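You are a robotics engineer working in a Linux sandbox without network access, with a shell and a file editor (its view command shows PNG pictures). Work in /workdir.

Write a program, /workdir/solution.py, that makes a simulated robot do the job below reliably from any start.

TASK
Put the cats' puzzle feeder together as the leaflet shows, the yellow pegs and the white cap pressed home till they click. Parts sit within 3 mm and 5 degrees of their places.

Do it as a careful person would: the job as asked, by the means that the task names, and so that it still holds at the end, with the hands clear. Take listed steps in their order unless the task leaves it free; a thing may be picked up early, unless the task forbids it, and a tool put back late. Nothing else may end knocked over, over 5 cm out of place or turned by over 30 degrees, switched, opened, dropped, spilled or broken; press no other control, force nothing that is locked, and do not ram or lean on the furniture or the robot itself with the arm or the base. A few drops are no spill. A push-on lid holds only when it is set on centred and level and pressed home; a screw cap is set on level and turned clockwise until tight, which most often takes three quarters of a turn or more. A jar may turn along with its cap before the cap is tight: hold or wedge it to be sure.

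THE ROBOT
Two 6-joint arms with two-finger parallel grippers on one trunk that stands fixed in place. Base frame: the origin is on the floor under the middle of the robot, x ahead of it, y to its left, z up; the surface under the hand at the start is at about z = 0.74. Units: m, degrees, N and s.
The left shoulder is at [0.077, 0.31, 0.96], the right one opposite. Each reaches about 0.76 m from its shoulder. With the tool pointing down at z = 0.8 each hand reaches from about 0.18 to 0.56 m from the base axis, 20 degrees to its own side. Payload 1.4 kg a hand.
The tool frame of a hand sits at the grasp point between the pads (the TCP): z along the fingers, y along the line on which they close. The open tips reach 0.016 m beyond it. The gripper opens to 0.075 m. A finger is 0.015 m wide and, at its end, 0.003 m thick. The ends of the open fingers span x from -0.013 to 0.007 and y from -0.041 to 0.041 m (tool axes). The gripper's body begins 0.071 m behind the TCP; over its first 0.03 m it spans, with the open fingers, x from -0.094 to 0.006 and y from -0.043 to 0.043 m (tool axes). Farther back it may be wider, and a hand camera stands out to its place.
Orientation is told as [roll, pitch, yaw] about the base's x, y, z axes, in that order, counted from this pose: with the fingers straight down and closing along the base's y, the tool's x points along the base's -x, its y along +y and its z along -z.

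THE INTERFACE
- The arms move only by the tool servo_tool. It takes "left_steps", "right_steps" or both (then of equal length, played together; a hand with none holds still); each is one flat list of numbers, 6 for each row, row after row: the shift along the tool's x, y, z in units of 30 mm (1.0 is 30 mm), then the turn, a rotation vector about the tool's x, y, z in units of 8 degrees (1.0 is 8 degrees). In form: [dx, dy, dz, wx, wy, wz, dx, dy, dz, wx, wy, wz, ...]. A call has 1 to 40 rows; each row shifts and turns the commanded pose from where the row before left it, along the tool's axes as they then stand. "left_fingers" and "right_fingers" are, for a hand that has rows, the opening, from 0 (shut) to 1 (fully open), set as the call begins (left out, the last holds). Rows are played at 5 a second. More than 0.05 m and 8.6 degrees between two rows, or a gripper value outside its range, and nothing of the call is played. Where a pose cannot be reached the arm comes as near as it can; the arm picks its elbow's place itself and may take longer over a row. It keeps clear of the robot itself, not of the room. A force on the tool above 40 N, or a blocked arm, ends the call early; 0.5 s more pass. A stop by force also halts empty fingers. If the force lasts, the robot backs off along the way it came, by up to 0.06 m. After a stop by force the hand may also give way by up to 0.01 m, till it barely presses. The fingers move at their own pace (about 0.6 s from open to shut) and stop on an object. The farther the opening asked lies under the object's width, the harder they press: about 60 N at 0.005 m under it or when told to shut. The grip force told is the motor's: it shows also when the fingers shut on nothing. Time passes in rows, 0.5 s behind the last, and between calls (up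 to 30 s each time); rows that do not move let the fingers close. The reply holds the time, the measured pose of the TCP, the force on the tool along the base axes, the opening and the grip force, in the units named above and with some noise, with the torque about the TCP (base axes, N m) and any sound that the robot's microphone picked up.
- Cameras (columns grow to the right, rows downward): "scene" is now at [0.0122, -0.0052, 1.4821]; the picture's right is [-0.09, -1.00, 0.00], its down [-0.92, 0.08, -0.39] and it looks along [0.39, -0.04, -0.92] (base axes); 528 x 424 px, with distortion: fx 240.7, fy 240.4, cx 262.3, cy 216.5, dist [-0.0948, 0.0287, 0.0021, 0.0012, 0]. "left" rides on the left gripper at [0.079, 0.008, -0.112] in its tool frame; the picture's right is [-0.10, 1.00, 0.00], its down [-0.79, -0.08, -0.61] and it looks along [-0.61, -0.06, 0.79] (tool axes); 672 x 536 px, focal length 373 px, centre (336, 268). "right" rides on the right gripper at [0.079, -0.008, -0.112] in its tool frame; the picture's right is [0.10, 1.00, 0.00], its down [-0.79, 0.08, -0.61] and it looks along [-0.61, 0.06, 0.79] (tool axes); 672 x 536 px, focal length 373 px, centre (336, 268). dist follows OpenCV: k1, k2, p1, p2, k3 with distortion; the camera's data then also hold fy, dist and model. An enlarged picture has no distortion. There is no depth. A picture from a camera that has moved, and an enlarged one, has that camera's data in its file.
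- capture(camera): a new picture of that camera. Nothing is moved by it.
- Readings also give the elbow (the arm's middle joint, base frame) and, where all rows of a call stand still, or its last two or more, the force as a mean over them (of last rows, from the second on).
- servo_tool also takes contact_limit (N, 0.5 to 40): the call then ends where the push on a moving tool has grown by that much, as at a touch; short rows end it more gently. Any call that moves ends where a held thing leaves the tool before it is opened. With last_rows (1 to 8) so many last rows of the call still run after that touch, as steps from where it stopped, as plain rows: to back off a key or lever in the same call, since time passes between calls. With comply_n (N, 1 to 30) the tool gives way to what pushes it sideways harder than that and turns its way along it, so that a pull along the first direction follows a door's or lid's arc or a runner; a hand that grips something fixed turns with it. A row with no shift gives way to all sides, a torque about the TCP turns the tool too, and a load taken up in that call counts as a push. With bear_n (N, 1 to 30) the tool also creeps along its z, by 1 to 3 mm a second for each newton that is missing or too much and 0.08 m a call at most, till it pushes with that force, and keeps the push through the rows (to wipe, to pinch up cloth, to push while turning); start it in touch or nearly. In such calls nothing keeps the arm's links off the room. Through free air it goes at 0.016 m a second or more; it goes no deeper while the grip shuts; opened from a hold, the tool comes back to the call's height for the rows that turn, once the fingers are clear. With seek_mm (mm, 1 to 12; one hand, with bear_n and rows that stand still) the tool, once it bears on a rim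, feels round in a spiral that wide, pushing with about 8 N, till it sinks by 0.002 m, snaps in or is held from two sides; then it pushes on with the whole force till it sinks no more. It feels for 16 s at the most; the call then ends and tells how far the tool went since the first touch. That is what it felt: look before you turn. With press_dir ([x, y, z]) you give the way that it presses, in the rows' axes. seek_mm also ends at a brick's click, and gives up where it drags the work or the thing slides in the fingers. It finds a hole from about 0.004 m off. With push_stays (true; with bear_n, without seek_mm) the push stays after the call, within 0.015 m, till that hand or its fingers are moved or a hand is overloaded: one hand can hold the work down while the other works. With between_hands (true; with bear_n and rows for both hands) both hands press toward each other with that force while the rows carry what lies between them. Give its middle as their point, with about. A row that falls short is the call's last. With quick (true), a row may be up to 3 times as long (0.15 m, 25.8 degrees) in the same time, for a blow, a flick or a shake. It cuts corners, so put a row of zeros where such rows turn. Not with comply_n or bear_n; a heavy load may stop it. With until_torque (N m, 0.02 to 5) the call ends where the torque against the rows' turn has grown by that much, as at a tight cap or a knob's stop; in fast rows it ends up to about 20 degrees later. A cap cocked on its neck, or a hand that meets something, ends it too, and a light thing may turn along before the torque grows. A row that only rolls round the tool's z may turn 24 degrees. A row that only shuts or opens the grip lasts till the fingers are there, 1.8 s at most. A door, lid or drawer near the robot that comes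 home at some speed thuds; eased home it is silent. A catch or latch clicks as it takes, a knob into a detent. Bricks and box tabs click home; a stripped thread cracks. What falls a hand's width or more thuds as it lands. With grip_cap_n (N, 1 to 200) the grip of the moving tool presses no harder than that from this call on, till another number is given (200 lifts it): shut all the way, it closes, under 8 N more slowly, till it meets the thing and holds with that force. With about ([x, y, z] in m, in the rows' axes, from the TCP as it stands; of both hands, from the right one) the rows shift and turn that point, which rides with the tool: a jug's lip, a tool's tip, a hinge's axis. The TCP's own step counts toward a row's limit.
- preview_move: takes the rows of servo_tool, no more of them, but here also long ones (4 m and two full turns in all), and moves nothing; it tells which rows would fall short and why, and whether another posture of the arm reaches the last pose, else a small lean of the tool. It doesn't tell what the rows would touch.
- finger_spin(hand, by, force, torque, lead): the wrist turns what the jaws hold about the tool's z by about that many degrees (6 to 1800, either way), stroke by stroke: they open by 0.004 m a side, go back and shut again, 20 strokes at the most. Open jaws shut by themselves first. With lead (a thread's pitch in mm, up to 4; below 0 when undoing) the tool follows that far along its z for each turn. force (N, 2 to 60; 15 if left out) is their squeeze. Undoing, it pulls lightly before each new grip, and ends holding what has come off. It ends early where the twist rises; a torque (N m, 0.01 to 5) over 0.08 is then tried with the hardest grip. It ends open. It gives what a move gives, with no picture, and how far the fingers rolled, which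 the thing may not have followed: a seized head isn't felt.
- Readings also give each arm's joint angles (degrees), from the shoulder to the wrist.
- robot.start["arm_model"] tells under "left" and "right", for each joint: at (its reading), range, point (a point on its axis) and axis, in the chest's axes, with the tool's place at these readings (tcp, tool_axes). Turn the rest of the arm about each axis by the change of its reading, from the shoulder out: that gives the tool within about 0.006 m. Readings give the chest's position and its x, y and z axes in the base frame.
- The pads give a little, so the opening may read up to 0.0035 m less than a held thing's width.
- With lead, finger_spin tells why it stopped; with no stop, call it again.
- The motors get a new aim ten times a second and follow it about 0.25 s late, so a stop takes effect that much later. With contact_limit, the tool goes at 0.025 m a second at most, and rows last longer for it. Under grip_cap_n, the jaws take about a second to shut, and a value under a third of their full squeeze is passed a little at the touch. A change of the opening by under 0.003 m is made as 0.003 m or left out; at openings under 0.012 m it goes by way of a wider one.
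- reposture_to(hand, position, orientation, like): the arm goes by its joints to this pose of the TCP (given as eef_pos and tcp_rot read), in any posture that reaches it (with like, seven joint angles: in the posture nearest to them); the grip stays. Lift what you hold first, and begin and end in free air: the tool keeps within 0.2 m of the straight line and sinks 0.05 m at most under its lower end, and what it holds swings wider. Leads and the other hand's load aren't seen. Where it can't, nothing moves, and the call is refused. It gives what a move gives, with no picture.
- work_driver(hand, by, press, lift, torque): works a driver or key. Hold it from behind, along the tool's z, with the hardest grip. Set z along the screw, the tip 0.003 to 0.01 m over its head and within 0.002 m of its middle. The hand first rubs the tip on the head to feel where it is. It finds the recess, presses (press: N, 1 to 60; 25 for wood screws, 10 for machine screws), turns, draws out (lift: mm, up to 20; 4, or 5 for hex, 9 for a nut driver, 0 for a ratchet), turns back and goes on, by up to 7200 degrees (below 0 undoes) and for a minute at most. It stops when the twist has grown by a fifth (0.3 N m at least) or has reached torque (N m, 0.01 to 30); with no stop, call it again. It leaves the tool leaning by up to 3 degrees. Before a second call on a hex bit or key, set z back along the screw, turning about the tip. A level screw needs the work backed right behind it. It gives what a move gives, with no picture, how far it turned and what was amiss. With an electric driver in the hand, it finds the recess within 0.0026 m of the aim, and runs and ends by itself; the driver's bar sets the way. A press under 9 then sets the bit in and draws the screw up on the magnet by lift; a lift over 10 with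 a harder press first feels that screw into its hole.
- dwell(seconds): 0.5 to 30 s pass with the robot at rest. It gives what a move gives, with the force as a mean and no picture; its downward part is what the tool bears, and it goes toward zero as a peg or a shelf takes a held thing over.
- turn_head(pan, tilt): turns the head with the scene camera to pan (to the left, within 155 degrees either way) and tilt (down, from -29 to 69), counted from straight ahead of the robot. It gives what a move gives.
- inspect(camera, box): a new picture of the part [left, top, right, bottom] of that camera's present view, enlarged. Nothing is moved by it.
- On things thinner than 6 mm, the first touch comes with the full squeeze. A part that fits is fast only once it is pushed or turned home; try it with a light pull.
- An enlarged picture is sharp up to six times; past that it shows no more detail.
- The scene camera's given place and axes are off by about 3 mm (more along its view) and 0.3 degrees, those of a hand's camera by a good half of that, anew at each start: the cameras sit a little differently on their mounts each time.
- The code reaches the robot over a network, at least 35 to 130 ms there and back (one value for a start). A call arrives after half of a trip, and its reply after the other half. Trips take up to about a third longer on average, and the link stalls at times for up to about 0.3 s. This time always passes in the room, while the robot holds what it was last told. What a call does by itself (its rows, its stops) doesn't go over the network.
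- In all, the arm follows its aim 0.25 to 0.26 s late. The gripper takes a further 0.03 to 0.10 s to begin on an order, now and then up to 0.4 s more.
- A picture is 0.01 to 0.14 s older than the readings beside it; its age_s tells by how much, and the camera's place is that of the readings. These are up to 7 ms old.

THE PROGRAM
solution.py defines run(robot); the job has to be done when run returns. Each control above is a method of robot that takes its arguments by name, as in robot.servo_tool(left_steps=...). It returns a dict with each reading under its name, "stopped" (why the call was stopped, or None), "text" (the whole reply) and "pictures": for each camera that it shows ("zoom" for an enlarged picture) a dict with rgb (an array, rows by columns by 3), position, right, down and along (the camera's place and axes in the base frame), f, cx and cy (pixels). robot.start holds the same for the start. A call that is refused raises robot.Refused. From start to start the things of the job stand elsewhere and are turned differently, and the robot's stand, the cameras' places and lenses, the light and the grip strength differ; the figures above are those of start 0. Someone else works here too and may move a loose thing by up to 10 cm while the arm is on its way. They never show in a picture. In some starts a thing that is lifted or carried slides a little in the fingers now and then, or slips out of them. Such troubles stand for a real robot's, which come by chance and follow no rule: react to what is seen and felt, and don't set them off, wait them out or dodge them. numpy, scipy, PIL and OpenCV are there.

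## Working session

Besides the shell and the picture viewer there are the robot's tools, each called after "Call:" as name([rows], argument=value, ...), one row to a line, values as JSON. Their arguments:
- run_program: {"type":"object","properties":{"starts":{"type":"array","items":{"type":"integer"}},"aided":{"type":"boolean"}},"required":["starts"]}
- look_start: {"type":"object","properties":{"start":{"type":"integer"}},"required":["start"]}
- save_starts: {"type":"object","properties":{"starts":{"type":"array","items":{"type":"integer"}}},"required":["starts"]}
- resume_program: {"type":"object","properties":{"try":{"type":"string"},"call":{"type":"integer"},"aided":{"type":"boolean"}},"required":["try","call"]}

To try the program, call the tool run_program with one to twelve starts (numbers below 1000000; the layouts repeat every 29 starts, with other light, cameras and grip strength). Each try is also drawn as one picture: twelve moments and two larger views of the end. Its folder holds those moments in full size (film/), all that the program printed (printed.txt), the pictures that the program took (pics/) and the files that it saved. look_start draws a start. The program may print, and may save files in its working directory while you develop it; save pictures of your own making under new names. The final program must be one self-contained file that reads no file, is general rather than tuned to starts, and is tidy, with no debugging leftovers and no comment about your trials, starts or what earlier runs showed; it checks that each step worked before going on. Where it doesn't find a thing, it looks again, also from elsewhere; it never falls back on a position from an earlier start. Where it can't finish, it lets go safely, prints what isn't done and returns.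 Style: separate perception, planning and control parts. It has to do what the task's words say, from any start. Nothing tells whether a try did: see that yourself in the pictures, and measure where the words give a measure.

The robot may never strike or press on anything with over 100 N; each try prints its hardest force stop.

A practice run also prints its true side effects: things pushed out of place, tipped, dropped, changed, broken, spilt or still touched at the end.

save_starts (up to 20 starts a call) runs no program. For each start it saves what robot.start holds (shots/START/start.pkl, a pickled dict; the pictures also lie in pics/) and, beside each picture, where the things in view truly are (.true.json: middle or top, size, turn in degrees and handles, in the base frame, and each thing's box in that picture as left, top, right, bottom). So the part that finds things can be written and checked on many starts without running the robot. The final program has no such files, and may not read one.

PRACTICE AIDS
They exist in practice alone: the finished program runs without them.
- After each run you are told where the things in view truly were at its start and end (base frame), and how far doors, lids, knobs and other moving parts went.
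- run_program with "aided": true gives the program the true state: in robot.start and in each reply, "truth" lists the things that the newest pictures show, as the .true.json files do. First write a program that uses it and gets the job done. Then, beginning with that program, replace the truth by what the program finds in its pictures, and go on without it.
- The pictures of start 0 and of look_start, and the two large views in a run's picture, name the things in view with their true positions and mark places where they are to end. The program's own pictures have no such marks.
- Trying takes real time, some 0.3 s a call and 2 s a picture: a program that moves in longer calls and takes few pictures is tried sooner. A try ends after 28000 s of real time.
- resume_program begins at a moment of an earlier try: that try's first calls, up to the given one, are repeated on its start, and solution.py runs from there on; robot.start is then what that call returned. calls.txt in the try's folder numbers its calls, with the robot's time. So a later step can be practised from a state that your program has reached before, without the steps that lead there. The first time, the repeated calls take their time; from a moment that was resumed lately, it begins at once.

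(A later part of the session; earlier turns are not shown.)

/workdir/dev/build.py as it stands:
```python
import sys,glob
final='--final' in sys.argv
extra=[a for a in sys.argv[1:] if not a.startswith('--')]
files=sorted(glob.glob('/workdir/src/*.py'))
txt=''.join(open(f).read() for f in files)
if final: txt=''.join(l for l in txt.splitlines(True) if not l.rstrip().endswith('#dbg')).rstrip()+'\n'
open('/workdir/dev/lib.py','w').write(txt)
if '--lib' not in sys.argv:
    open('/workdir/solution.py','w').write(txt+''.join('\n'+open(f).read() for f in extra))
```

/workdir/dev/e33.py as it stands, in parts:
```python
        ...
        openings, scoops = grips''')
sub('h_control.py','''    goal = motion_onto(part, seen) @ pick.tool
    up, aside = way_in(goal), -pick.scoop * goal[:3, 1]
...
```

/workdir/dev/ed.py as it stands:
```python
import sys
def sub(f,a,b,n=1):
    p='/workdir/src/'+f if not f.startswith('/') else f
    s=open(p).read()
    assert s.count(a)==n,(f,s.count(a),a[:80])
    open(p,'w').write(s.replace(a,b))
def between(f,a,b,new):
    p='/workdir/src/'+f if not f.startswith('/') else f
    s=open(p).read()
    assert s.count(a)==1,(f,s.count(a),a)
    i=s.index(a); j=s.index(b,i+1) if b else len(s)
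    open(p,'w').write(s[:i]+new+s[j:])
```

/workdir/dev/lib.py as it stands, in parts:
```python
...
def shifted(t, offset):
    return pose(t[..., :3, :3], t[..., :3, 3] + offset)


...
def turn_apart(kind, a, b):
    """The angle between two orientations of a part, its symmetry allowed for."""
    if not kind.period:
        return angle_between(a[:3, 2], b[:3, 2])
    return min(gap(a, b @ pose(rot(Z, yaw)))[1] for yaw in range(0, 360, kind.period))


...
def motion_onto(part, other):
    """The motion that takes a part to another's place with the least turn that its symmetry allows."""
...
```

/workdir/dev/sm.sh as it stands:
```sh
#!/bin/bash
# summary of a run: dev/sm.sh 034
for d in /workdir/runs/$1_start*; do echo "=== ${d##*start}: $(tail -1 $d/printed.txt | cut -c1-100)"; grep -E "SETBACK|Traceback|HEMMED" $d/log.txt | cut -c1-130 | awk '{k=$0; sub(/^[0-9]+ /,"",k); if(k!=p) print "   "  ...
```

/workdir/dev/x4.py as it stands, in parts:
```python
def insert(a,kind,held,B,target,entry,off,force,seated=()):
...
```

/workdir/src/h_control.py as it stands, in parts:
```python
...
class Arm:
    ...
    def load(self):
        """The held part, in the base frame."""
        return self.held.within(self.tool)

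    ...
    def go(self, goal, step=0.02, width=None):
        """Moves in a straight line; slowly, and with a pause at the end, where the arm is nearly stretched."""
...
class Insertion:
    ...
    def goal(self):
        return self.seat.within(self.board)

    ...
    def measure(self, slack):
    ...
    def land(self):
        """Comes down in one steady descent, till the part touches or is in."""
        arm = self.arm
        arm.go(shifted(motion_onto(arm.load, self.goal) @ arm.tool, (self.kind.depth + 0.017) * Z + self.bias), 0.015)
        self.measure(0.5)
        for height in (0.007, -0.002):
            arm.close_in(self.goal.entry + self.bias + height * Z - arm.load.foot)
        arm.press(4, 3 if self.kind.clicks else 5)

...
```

```bash
cd /workdir; grep -B14 -A4 "SETBACK the right arm was stopped" runs/043_start2056/log.txt | cut -c1-190; echo ------; grep -B32 -A28 "SETBACK the peg hasn't" runs/043_start2033/log.txt | grep -v "    go " | cut -c1-170
```

```text
502     ! ['heard: snap'] None
502   ff 20.00 True [-1.9 -2.4 -11.1 | -0.9 0.4 0.3] [-1, -1, 19]
503   eased z 62.70
503   after True [-1.6 1.2 -9.0 | 0.1 0.3 0.3] [0, 0, 0] r 0.44
504   let go z 62.49
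515 SURVEY real 877 cpu 102 sim 568 [361.9 -31.2] -175.58 seated 8 loose 5 trays 4
515 PICK peg [337.6 -306.4 747.7] t 90.25 merit -0.06 right r0.27 tilt15 spin-55 lean-12 m38 el137 (0, 0, -9, 0, 9, 0, 10, 105, 0) w16+14 scoop0
517   part peg [4.2 0.4 -4.8] turn 1.24 score 0.99
519   check peg [0.3 -0.0 0.2] turn 0.34 score 0.92
520     go r [0.5 -1.4 0.8 | 0.0 -0.1 0.0] w 29.80
521     go r [0.1 -1.5 5.7 | -0.0 0.0 0.0] w 29.50
522     go r [0.1 -0.4 4.6 | -0.2 -0.2 0.2] w 29.40
522   reached r [0.1 -0.4 3.6 | -0.4 0.0 0.1] along -3.58
523     ! ['stopped in row 3 (right hand): the force on the tool passed its limit at 40 N (the readings are from after the stop); the commanded pose is now the measured one'] stopped in row 
523 SETBACK the right arm was stopped: stopped in row 3 (right hand): the force on the tool passed its limit at 40 N (the readings are from after the stop); the commanded pose is now the mea
524   let go z 16.69
535 SURVEY real 905 cpu 108 sim 590 [361.9 -31.2] -175.58 seated 8 loose 5 trays 4
535 PICK peg [338.5 -306.3 747.7] t 90.29 merit -0.29 right r0.27 tilt15 spin107 lean-14 m11 el146 (0, 0, -9, 0, 9, 0, 10, -105, 0) w16+14 scoop0
537   part peg [4.0 -0.7 -2.6] turn 0.33 score 1.00
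------
549   board [0.3 -0.5 -0.2 | 0.3 -0.2 0.0] share 0.76
549 landed peg foot-entry [0.1 0.3 -2.6] miss [-1.2 1.7 0.0] tilt 8.62
550   ff 11.67 False [-1.0 0.1 -3.1 | 0.3 0.5 -0.1] [0, 0, 14]
551   ff 16.67 False [-1.8 0.3 -5.0 | 0.3 0.4 -0.1] [0, 0, 19]
552   ff 20.00 False [-1.8 0.6 -5.4 | 0.4 0.6 -0.1] [0, 0, 20]
553   eased z 71.24
553   after False [-1.0 -0.7 -2.8 | -0.0 0.4 -0.2] [-1, 1, 0] r 0.42
554   held peg [-0.5 -0.0 0.8 | 0.2 0.9 0.5] score 0.90
554   depth 5.98
555   ff 15.17 False [-1.1 0.6 -2.1 | 0.3 0.3 -0.0] [0, 0, 16]
556   ff 21.67 False [-1.8 0.2 -3.0 | 0.4 0.3 -0.2] [0, -1, 21]
557   ff 26.00 False [-3.8 1.6 -4.6 | 0.7 0.6 -0.1] [-1, 0, 23]
558   shove False [-5.4 2.3 -9.2 | 0.7 0.8 -0.2] [-1, 0, 28]
559   shove False [-5.2 3.2 -10.5 | 0.7 0.7 -0.1] [-2, 1, 33]
560     ! ['stopped in row 2 (left hand): the force on the tool passed its limit at 41 N (the readings are from after the stop); the commanded pose is now the measured on
560 SETBACK the left arm was stopped: stopped in row 2 (left hand): the force on the tool passed its limit at 41 N (the readings are from after the stop); the commanded p
561   eased z 70.97
561   after False [-0.9 -0.4 -0.3 | -0.4 -0.3 0.0] [3, -3, -2] r 0.42
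562   held peg [-0.3 -0.1 0.5 | 0.2 0.3 0.4] score 0.90
562   depth 6.83
563   ff 9.33 False [-1.3 -0.8 -1.2 | 0.2 0.1 -0.2] [0, 1, 10]
564   ff 13.33 False [-1.2 -0.2 -2.1 | 0.3 0.1 -0.1] [0, 0, 13]
565   ff 16.00 False [-1.0 0.2 -2.3 | 0.3 0.1 -0.0] [2, -2, 15]
566   shove False [-0.9 0.8 -3.1 | 0.2 0.1 0.0] [-2, 2, 20]
567   shove False [-1.9 0.4 -3.9 | 0.2 0.1 -0.1] [-2, 0, 26]
568   shove False [-4.1 2.4 -8.8 | 0.5 0.5 -0.0] [-3, 2, 29]
569   shove False [-4.4 2.6 -10.0 | 0.6 0.5 -0.0] [-2, 3, 34]
570     ! ['stopped in row 2 (left hand): the force on the tool passed its limit at 42 N (the readings are from after the stop); the commanded pose is now the measured on
570 SETBACK the left arm was stopped: stopped in row 2 (left hand): the force on the tool passed its limit at 42 N (the readings are from after the stop); the commanded p
571   eased z 69.92
571   after False [-1.2 -0.3 -0.9 | -0.3 -0.3 -0.0] [0, 1, 0] r 0.42
572   let go z 69.92
573 SETBACK the peg hasn't clicked
574   let go z 114.32
584 SURVEY real 1021 cpu 107 sim 639 [408.4 14.8] -51.70 seated 9 loose 4 trays 4
584 PICK in place -0.01 left
586   part peg [3.0 -0.0 -5.0] turn 1.42 score 0.96
588   check peg [0.4 0.1 0.2] turn 0.23 score 0.91
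590   reached l [0.2 0.1 -1.7 | -0.3 -0.4 0.1] along 1.75
591   grip 13.60
592   held peg [0.1 -0.2 -0.2 | 0.3 0.7 -0.2] score 0.90
593   board [0.8 0.5 0.0 | 0.2 -0.2 -0.0] share 0.77
593 landed peg foot-entry [0.8 -0.2 -9.3] miss [-4.4 4.1 0.0] tilt 7.42
594   ff 11.67 False [-1.1 -0.2 -1.7 | 0.1 0.2 -0.1] [-2, 1, 11]
595   ff 16.67 False [-1.5 0.2 -2.4 | 0.2 0.0 -0.1] [1, -2, 16]
596   ff 20.00 False [-1.8 0.4 -3.2 | 0.2 0.3 -0.1] [-2, 0, 18]
597   eased z 68.14
597   after False [-1.1 -1.0 -0.8 | -0.2 0.1 -0.2] [0, 1, 0] r 0.42
598   held peg [0.1 0.1 -0.1 | -0.2 -0.2 0.4] score 0.90
598   depth 10.10
599   ff 15.17 False [-1.2 -0.1 -2.0 | 0.3 0.3 -0.1] [1, -2, 16]
600   ff 21.67 False [-2.2 -0.1 -2.8 | 0.5 0.4 -0.2] [2, -1, 21]
601     ! ['heard: snap'] None
601   ff 26.00 True [-3.6 1.8 -7.7 | 1.0 0.9 -0.1] [0, 0, 24]
602   eased z 64.47
602   after True [-1.2 -0.6 -3.5 | 0.1 0.2 -0.0] [0, 0, 1] r 0.42
603   let go z 61.68
614 SURVEY real 1078 cpu 113 sim 675 [408.4 14.7] -51.69 seated 10 loose 3 trays 4
614 PICK peg [576.8 -309.4 753.3] t 90.48 merit -1.26 right r0.50 tilt15 spin-4 lean-1 m21 el63 (0, 0, -9, 0, 9, 0, 10, 105, 0) w16+7 scoop-4
```

```bash
cd /workdir && awk '$1>=528 && $1<=549' runs/043_start2033/log.txt | cut -c1-170; echo; cat runs/04[0123]_start*/log.txt | grep "landed peg" | awk '{t=$NF; b=int(t); h[b]++} END{for(k in h) print k, h[k]}' | sort -n | tr '\n' ';'
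```

```text
528   check peg [5.3 0.4 -2.5] turn 0.37 score 0.90
529     go l [-0.2 0.2 1.8 | -0.2 -0.5 -0.3] w 29.40
530     go l [-0.9 0.4 -0.4 | 0.2 0.1 0.0] w 29.40
530   reached l [0.6 -0.1 -1.6 | -0.1 -0.3 -0.2] along 1.44
531   grip 13.80
532   let go z 124.34
536   held peg [4.1 0.1 1.0 | -0.1 6.4 0.0] score 0.74
540   held peg [3.4 -0.1 -6.8 | -0.2 -2.8 -0.1] score 0.74
541   board [1.0 1.6 -1.4 | 0.2 0.1 0.0] share 0.80
543   held peg [-3.2 0.3 0.6 | 0.2 8.0 0.6] score 0.85
544   board [-1.2 -1.0 0.2 | 0.0 -0.1 -0.1] share 0.79
545     go l [0.8 -1.5 1.6 | -0.0 -0.1 -0.1] w 13.80
546     go l [-0.2 0.1 1.5 | -0.1 -0.0 0.1] w 13.80
547   press 4 3 False z 73.65
548   held peg [-0.7 -0.0 1.2 | -0.2 0.8 -0.3] score 0.89
549   board [0.3 -0.5 -0.2 | 0.3 -0.2 0.0] share 0.76
549 landed peg foot-entry [0.1 0.3 -2.6] miss [-1.2 1.7 0.0] tilt 8.62

0 112;1 46;2 9;3 3;4 1;7 1;8 1;
```

```bash
cd /workdir && for k in cup lid tunnel spinner cap; do echo -n "$k: "; cat runs/04[0123]_start*/log.txt | grep "landed $k" | awk '{t=$NF; b=int(t); h[b]++} END{for(k in h) print k, h[k]}' | sort -n | tr '\n' ';'; echo; done; dev/sm.sh 043; grep -B12 "can't be seated" runs/043_start204[23]/log.txt | grep -v "    go " | cut -c1-200 | cut -d/ -f3-
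```

```text
cup: 0 132;1 6;2 1;
lid: 0 75;1 40;2 5;
tunnel: 0 36;1 8;
spinner: 0 39;1 7;
cap: 0 46;1 3;
=== 2033: The feeder is put together.
   560 SETBACK the left arm was stopped: stopped in row 2 (left hand): the force on the tool passed its limit at 41 N (the readings a
   570 SETBACK the left arm was stopped: stopped in row 2 (left hand): the force on the tool passed its limit at 42 N (the readings a
   573 SETBACK the peg hasn't clicked
   622 SETBACK the right fingers shut to 0.0000 m instead of 0.0160 m
=== 2037: The feeder is put together.
=== 2040: The feeder is put together.
   670 SETBACK the peg slipped out
=== 2042: The feeder is put together.
   337 SETBACK the tunnel can't be seated as it is held
   338 SETBACK the right arm was stopped: stopped in row 5 (right hand): the force on the tool passed its limit at 40 N (the readings
   574 SETBACK the right hand doesn't see the peg where it was
=== 2043: The feeder is put together.
   164 SETBACK the left hand doesn't see the cup where it was
   358 SETBACK the tunnel can't be seated as it is held
=== 2045: The feeder is put together.
   49 SETBACK the right arm was stopped: stopped in row 20 (right hand): the held thing left the tool; the commanded pose is now the 
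   156 SETBACK the left hand doesn't see the cup where it was
   503 SETBACK the right arm was stopped: stopped in row 2 (right hand): the force on the tool passed its limit at 40 N (the readings
=== 2047: The feeder is put together.
=== 2055: The feeder is put together.
   587 SETBACK the left arm was stopped: stopped in row 2 (left hand): the force on the tool passed its limit at 40 N (the readings a
=== 2056: The feeder is put together.
   523 SETBACK the right arm was stopped: stopped in row 3 (right hand): the force on the tool passed its limit at 40 N (the readings
log.txt-326   held tunnel [-1.0 -0.1 0.8 | 2.4 -0.7 -0.1] score 0.77
log.txt-327   board [6.5 2.7 3.1 | 0.1 -0.4 -0.1] share 0.92
log.txt-329   held tunnel [0.7 0.1 -0.6 | 0.9 0.5 0.2] score 0.76
log.txt-330   board [1.3 1.3 -0.1 | 0.1 0.1 -0.1] share 0.92
log.txt-333   press 4 5 False z 59.24
log.txt-334   held tunnel [0.1 -0.0 -0.1 | 0.0 -0.1 -0.0] score 0.76
log.txt-335   board [0.4 1.7 -1.3 | 0.0 -0.1 0.1] share 0.92
log.txt-335 landed tunnel foot-entry [4.4 0.1 1.5] miss [4.4 1.0 0.0] tilt 1.76
log.txt:337 SETBACK the tunnel can't be seated as it is held
--
log.txt-347   held tunnel [-0.0 -0.0 0.2 | -0.0 -0.1 -0.0] score 0.96
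log.txt-348   board [-0.3 0.2 -0.5 | 0.2 -0.0 -0.0] share 0.81
log.txt-351   press 4 5 False z 84.94
log.txt-352   held tunnel [-0.0 -0.0 -0.0 | -0.0 -0.6 0.1] score 0.94
log.txt-353   board [0.1 -0.5 0.1 | -0.1 0.0 -0.2] share 0.79
log.txt-353 landed tunnel foot-entry [0.8 1.5 -0.2] miss [0.6 1.5 0.0] tilt 0.89
log.txt-354   press 8 8 False z 84.38
log.txt-355   eased z 83.61
log.txt-356   held tunnel [-0.0 0.0 -0.0 | 0.0 0.1 0.0] score 0.94
log.txt-357   board [0.3 -0.6 0.3 | 0.0 0.1 -0.1] share 0.79
log.txt:358 SETBACK the tunnel can't be seated as it is held
```

```bash
cd /workdir && awk '$1>=312 && $1<=375' runs/043_start2042/log.txt | cut -c1-210; echo; awk '$1>=330 && $1<=400' runs/043_start2043/log.txt | grep -v "    go "| cut -c1-210
```

```text
314 SURVEY real 608 cpu 76 sim 386 [348.6 -54.4] 167.62 seated 6 loose 7 trays 4
314 PICK tunnel [561.7 -410.5 773.1] t 25.17 merit -0.12 right r0.51 tilt25 spin20 lean16 m24 el70 (0, 0, -3, 9, 0, 0, 8, 0, 0) w53+14 scoop0
317   part tunnel [-7.3 -13.6 2.0] turn 2.00 score 0.95
319   check tunnel [-1.9 -0.5 0.0] turn 1.17 score 0.80
320     go r [0.3 -0.5 0.8 | -0.0 0.1 0.0] w 67.00
321     go r [-0.3 -0.7 0.6 | 0.1 -0.1 0.0] w 67.00
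321   reached r [-0.4 -0.5 -1.4 | 0.2 -0.0 0.1] along 1.37
322   grip 53.80
324   held tunnel [-0.3 1.1 0.2 | 1.4 -1.0 -0.3] score 0.71
324 ONWARD Seating -0.63 right r0.48 tilt1 spin40 lean1 m10 el41 [457.2 -31.8 786.8]
326   held tunnel [-1.0 -0.1 0.8 | 2.4 -0.7 -0.1] score 0.77
327   board [6.5 2.7 3.1 | 0.1 -0.4 -0.1] share 0.92
329   held tunnel [0.7 0.1 -0.6 | 0.9 0.5 0.2] score 0.76
330   board [1.3 1.3 -0.1 | 0.1 0.1 -0.1] share 0.92
331     go r [-4.9 -3.1 -6.0 | -0.7 1.2 0.1] w 53.80
332     go r [2.0 1.8 7.1 | 0.8 -1.1 0.1] w 53.80
333   press 4 5 False z 59.24
334   held tunnel [0.1 -0.0 -0.1 | 0.0 -0.1 -0.0] score 0.76
335   board [0.4 1.7 -1.3 | 0.0 -0.1 0.1] share 0.92
335 landed tunnel foot-entry [4.4 0.1 1.5] miss [4.4 1.0 0.0] tilt 1.76
336     go r [-0.4 0.4 -15.2 | 0.1 0.2 -0.1] w 53.80
337     go r [21.3 17.1 0.1 | 4.3 -5.0 0.1] w 53.80
337 SETBACK the tunnel can't be seated as it is held
338     ! ['stopped in row 5 (right hand): the force on the tool passed its limit at 40 N (the readings are from after the stop); the commanded pose is now the measured one'] stopped in row 5 (right hand): the 
338 SETBACK the right arm was stopped: stopped in row 5 (right hand): the force on the tool passed its limit at 40 N (the readings are from after the stop); the commanded pose is now the measured one
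349   held tunnel [-0.5 -0.7 2.4 | -0.6 -0.2 0.5] score 0.96
352   press 2 3 False z 33.75
353   eased z 33.70
354   let go z 33.00
356   let go z 81.76
366 SURVEY real 715 cpu 85 sim 451 [348.6 -54.4] 167.61 seated 6 loose 7 trays 4
366 PICK tunnel [326.0 -249.3 765.8] t 22.90 merit -0.15 right r0.27 tilt33 spin54 lean28 m27 el148 (0, 0, -3, 9, 0, 0, 8, 10, 0) w53+14 scoop0
369   part tunnel [-5.4 -3.0 2.0] turn 0.65 score 0.94
371   check tunnel [-0.2 -1.7 -0.3] turn 0.95 score 0.81
372     go r [-0.6 -1.4 0.6 | -0.0 -0.2 0.4] w 66.70
373     go r [0.7 0.6 0.2 | 0.1 -0.1 0.1] w 66.70
373   reached r [0.7 0.6 -1.8 | 0.0 -0.1 0.1] along 1.76
374   grip 52.50

333   part tunnel [-3.6 3.6 -1.6] turn 1.05 score 1.05
335   check tunnel [-0.2 -3.5 -0.1] turn 1.04 score 0.97
337   reached r [0.9 -0.5 -0.7 | -0.3 -0.3 -0.1] along 0.58
338   grip 55.30
341   held tunnel [-0.4 -0.2 -1.5 | 0.7 -4.1 0.1] score 0.93
341 ONWARD Seating -0.84 right r0.39 tilt25 spin-59 lean-22 m44 el110 [297.5 4.9 812.3]
344   held tunnel [0.0 -0.0 0.3 | 0.1 1.3 0.1] score 0.96
345   board [1.2 -1.6 2.6 | -0.4 -0.6 0.2] share 0.84
347   held tunnel [-0.0 -0.0 0.2 | -0.0 -0.1 -0.0] score 0.96
348   board [-0.3 0.2 -0.5 | 0.2 -0.0 -0.0] share 0.81
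351   press 4 5 False z 84.94
352   held tunnel [-0.0 -0.0 -0.0 | -0.0 -0.6 0.1] score 0.94
353   board [0.1 -0.5 0.1 | -0.1 0.0 -0.2] share 0.79
353 landed tunnel foot-entry [0.8 1.5 -0.2] miss [0.6 1.5 0.0] tilt 0.89
354   press 8 8 False z 84.38
355   eased z 83.61
356   held tunnel [-0.0 0.0 -0.0 | 0.0 0.1 0.0] score 0.94
357   board [0.3 -0.6 0.3 | 0.0 0.1 -0.1] share 0.79
358 SETBACK the tunnel can't be seated as it is held
369   held tunnel [0.2 0.0 -0.1 | -0.1 1.1 -0.2] score 0.98
372   press 2 3 False z 55.32
373   eased z 55.34
374   let go z 54.83
376   let go z 102.57
386 SURVEY real 683 cpu 91 sim 433 [401.9 42.6] -5.86 seated 6 loose 7 trays 4
386 PICK tunnel [315.9 -146.2 766.0] t 22.79 merit -0.06 left r0.51 tilt13 spin37 lean8 m14 el50 (0, 0, -3, 9, 0, 0, 8, -10, 0) w53+14 scoop0
389   part tunnel [-3.0 -2.2 4.0] turn 1.99 score 0.94
391   check tunnel [0.5 -0.4 1.2] turn 0.57 score 0.77
393   reached l [0.6 -0.4 -1.2 | 0.2 0.1 0.2] along 1.18
394   grip 52.40
396   held tunnel [1.5 -0.1 0.7 | 0.3 0.4 0.1] score 0.91
396 ONWARD Seating -0.20 left r0.38 tilt9 spin-37 lean6 m31 el83 [297.5 3.8 785.3]
398   held tunnel [0.1 -0.1 -0.0 | -0.4 -0.2 -0.4] score 0.92
399   board [-0.5 0.2 2.0 | -0.2 0.1 0.0] share 0.92
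```

```bash
cd /workdir && sed -n 330,340p runs/043_start2042/calls.txt | cut -c1-420; grep -n "STEADY_ELBOW\|LEAST_ELBOW\|STRAIGHT_ELBOW" src/b_robot.py src/f_hands.py; sed -n '/^class ArmModel/,/^def spot_board/p' src/f_hands.py | head -90
```

```text
330 411.6 s capture
331 412.9 s servo_tool
332 414.8 s servo_tool
333 416.6 s servo_tool
334 416.7 s inspect
335 416.9 s capture
336 420.0 s servo_tool
337 422.2 s servo_tool
338 423.8 s servo_tool
339 427.2 s servo_tool
340 431.7 s servo_tool
src/b_robot.py:10:STRAIGHT_ELBOW = FOREARM_BEND + 8  # the elbow is kept this far from its stretched position
src/b_robot.py:11:STEADY_ELBOW = 38  # when it is straighter than this, the arm swings for a while after a move
src/b_robot.py:12:LEAST_ELBOW = 26  # when it is straighter than this, the joints' friction reads as a great force and stops the arm
src/b_robot.py:75:    return q, np.minimum(margin, (q[..., 2] - STRAIGHT_ELBOW) / 2 - 100 * np.maximum(cosine - 1, 0))
class ArmModel:
    """Learns by how much a tool's true pose differs from what the motors tell (a Kalman filter).

    The unknowns are offsets of the joints, the tool and the arm's base, the joints' sag and play under the links'
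    weight, and a remainder that holds only near the place where it was measured.
    """
    LASTING = np.r_[[0.04] * 6, [0.003] * 3, [0.02] * 3, [0.004] * 3, [0.02] * 3, 0.003, 0.003, 0.01, 0.01, [0.01] * 3]
    LOCAL = np.r_[[0.0015] * 3, [0.005] * 3]
    LOCAL_REACH = 0.15
    MASSES = np.array([1.4, 1.0, 0.45, 0.4, 0.6])

    def __init__(self, side):
        self.side = side
        self.state = np.zeros(len(self.LASTING) + 6)
        self.covariance = np.diag(np.r_[self.LASTING, self.LOCAL] ** 2)
        self.measured_at = np.eye(4)

    def design(self, read):
        """The tool's twist for each unknown."""
        points, axes, _ = arm_frames(solve_arm(read, self.side)[0], self.side)
        joints = np.swapaxes(np.concatenate([np.cross(axes, read[..., None, :3, 3] - points), axes], -1), -1, -2)
        middles = np.stack([points[..., 1:3, :].mean(-2), points[..., 2:4, :].mean(-2), points[..., 3, :],
                            points[..., 4, :], apply(read, (-0.04, 0, -0.11))], -2)
        borne = np.triu(np.tile(self.MASSES, (5, 1)))  # the masses that each joint bears
        moments = borne @ middles - borne.sum(1, keepdims=True) * points[..., 1:, :]
        torques = np.sum(np.cross(moments, -9.8 * Z) * axes[..., 1:, :], -1)[..., None, :]
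        tool, plain = np.zeros(joints.shape), np.broadcast_to(np.eye(6), joints.shape)
        tool[..., :3, :3] = tool[..., 3:, 3:] = read[..., :3, :3]
        return np.concatenate([joints, tool, plain, joints[..., 1:5] * torques[..., :4],
                               joints[..., 3:] * np.tanh(torques[..., 2:] / 0.05), plain], -1)

    def fading(self, read):
        """The share of each unknown that holds at a pose: the remainder fades away from where it was measured."""
        distance, angle = gap(read, self.measured_at)
        kept = np.exp(-((distance + 0.002 * angle) / self.LOCAL_REACH) ** 2 / 2)
        return np.where(np.arange(len(self.state)) < len(self.LASTING), 1.0, kept[..., None])

    def belief(self, read):
        """The state and its covariance at a pose."""
        fading = self.fading(read)
        fresh = np.diag(np.r_[0 * self.LASTING, (1.08 - fading[-1] ** 2) * self.LOCAL ** 2])
        return fading * self.state, self.covariance * np.outer(fading, fading) + fresh

    def true(self, read):
        return nudged(read, (self.design(read) @ (self.fading(read) * self.state)[..., None])[..., 0])

    def read(self, true, rounds=3):
        """What the motors tell when the tool is at that pose."""
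        read = true
        for _ in range(rounds):
            read = nudged(read, twist_between(self.true(read), true))
        return read

    def spread(self, read, origin):
        """The covariance of the tool's twist about an origin."""
        design = about(read[:3, 3], origin) @ self.design(read)
        return design @ self.belief(read)[1] @ design.T

    def learn(self, read, expected, seen, spread, remaining):
        """Takes in that the hand's camera saw a thing elsewhere than expected.

        spread and remaining are the covariances of that difference before and after the fit.
        """
        state, covariance = self.belief(read)
        design, believed = self.design(read), self.true(read)
        implied = expected @ inverse(seen) @ believed
        change = about(read[:3, 3], expected[:3, 3])
        gain = covariance @ (change @ design).T @ np.linalg.inv(spread)
        self.state = state + gain @ change @ (twist_between(read, implied) - design @ state)
        self.covariance = covariance - gain @ (spread - remaining) @ gain.T
        self.measured_at = read


def find_fingers(view, width):
    """How far off their place a picture, given in the tool's frame, shows the fingertips; or None."""
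    pieces = finger_pieces(1, width / 2, FINGER[1:4]) + finger_pieces(-1, width / 2, FINGER[1:4])

    def measure(hand, reach):
        points, normals = silhouette(view, [apply(hand, piece) for piece in pieces], 1.5)
        tips = points[:, 2] > hand[2, 3] - 0.029
        return [find_edges(view, points[tips], normals[tips], reach * view.scale(np.zeros(3)), view.cover([]),
                           hollow_strength)]
    hand, _, edges = refine(np.eye(4), measure, spread_of(0.002, 0.01), (0.007, 0.005, 0.003, 0.002, 0.001))
    found, looked = agreement(edges, 0.0004)
    return hand[:3, 3] if found > 0.6 * looked else None


def hand_mask(view, tool, width):
    return view.cover([apply(tool, piece) for piece in hand_pieces(width)], 0.0007 * view.scale(tool[:3, 3]) + 1)
```

```bash
cd /workdir && python3 - <<'E'
import sys; sys.path.insert(0,'dev')
from ed import *
sub('h_control.py','''        """Comes down in one steady descent, till the part touches or is in."""
        arm = self.arm
        arm.go(shifted(motion_onto(arm.load, self.goal) @ arm.tool, (self.kind.depth + 0.017) * Z + self.bias), 0.015)
        self.measure(0.5)
''','''        """Lines the part up, and comes down in one steady descent till it touches or is in."""
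        arm = self.arm
        for _ in range(3):
            seated = motion_onto(arm.load, self.goal) @ arm.tool
            arm.go(shifted(seated, (self.kind.depth + 0.017) * Z + self.bias), 0.015)
            self.measure(0.5)
            if turn_apart(self.kind, arm.load.pose, self.goal.pose) < 3.5:
                break
''')
E
python3 dev/build.py dev/dbg.py; cp -r src src_bak_044; python3 -c "print([ (2059+k) for k in (0,1,2,4,5,6,8,9,11,14,16,18)], 2059%29)"
```

```text
[2059, 2060, 2061, 2063, 2064, 2065, 2067, 2068, 2070, 2073, 2075, 2077] 0
```

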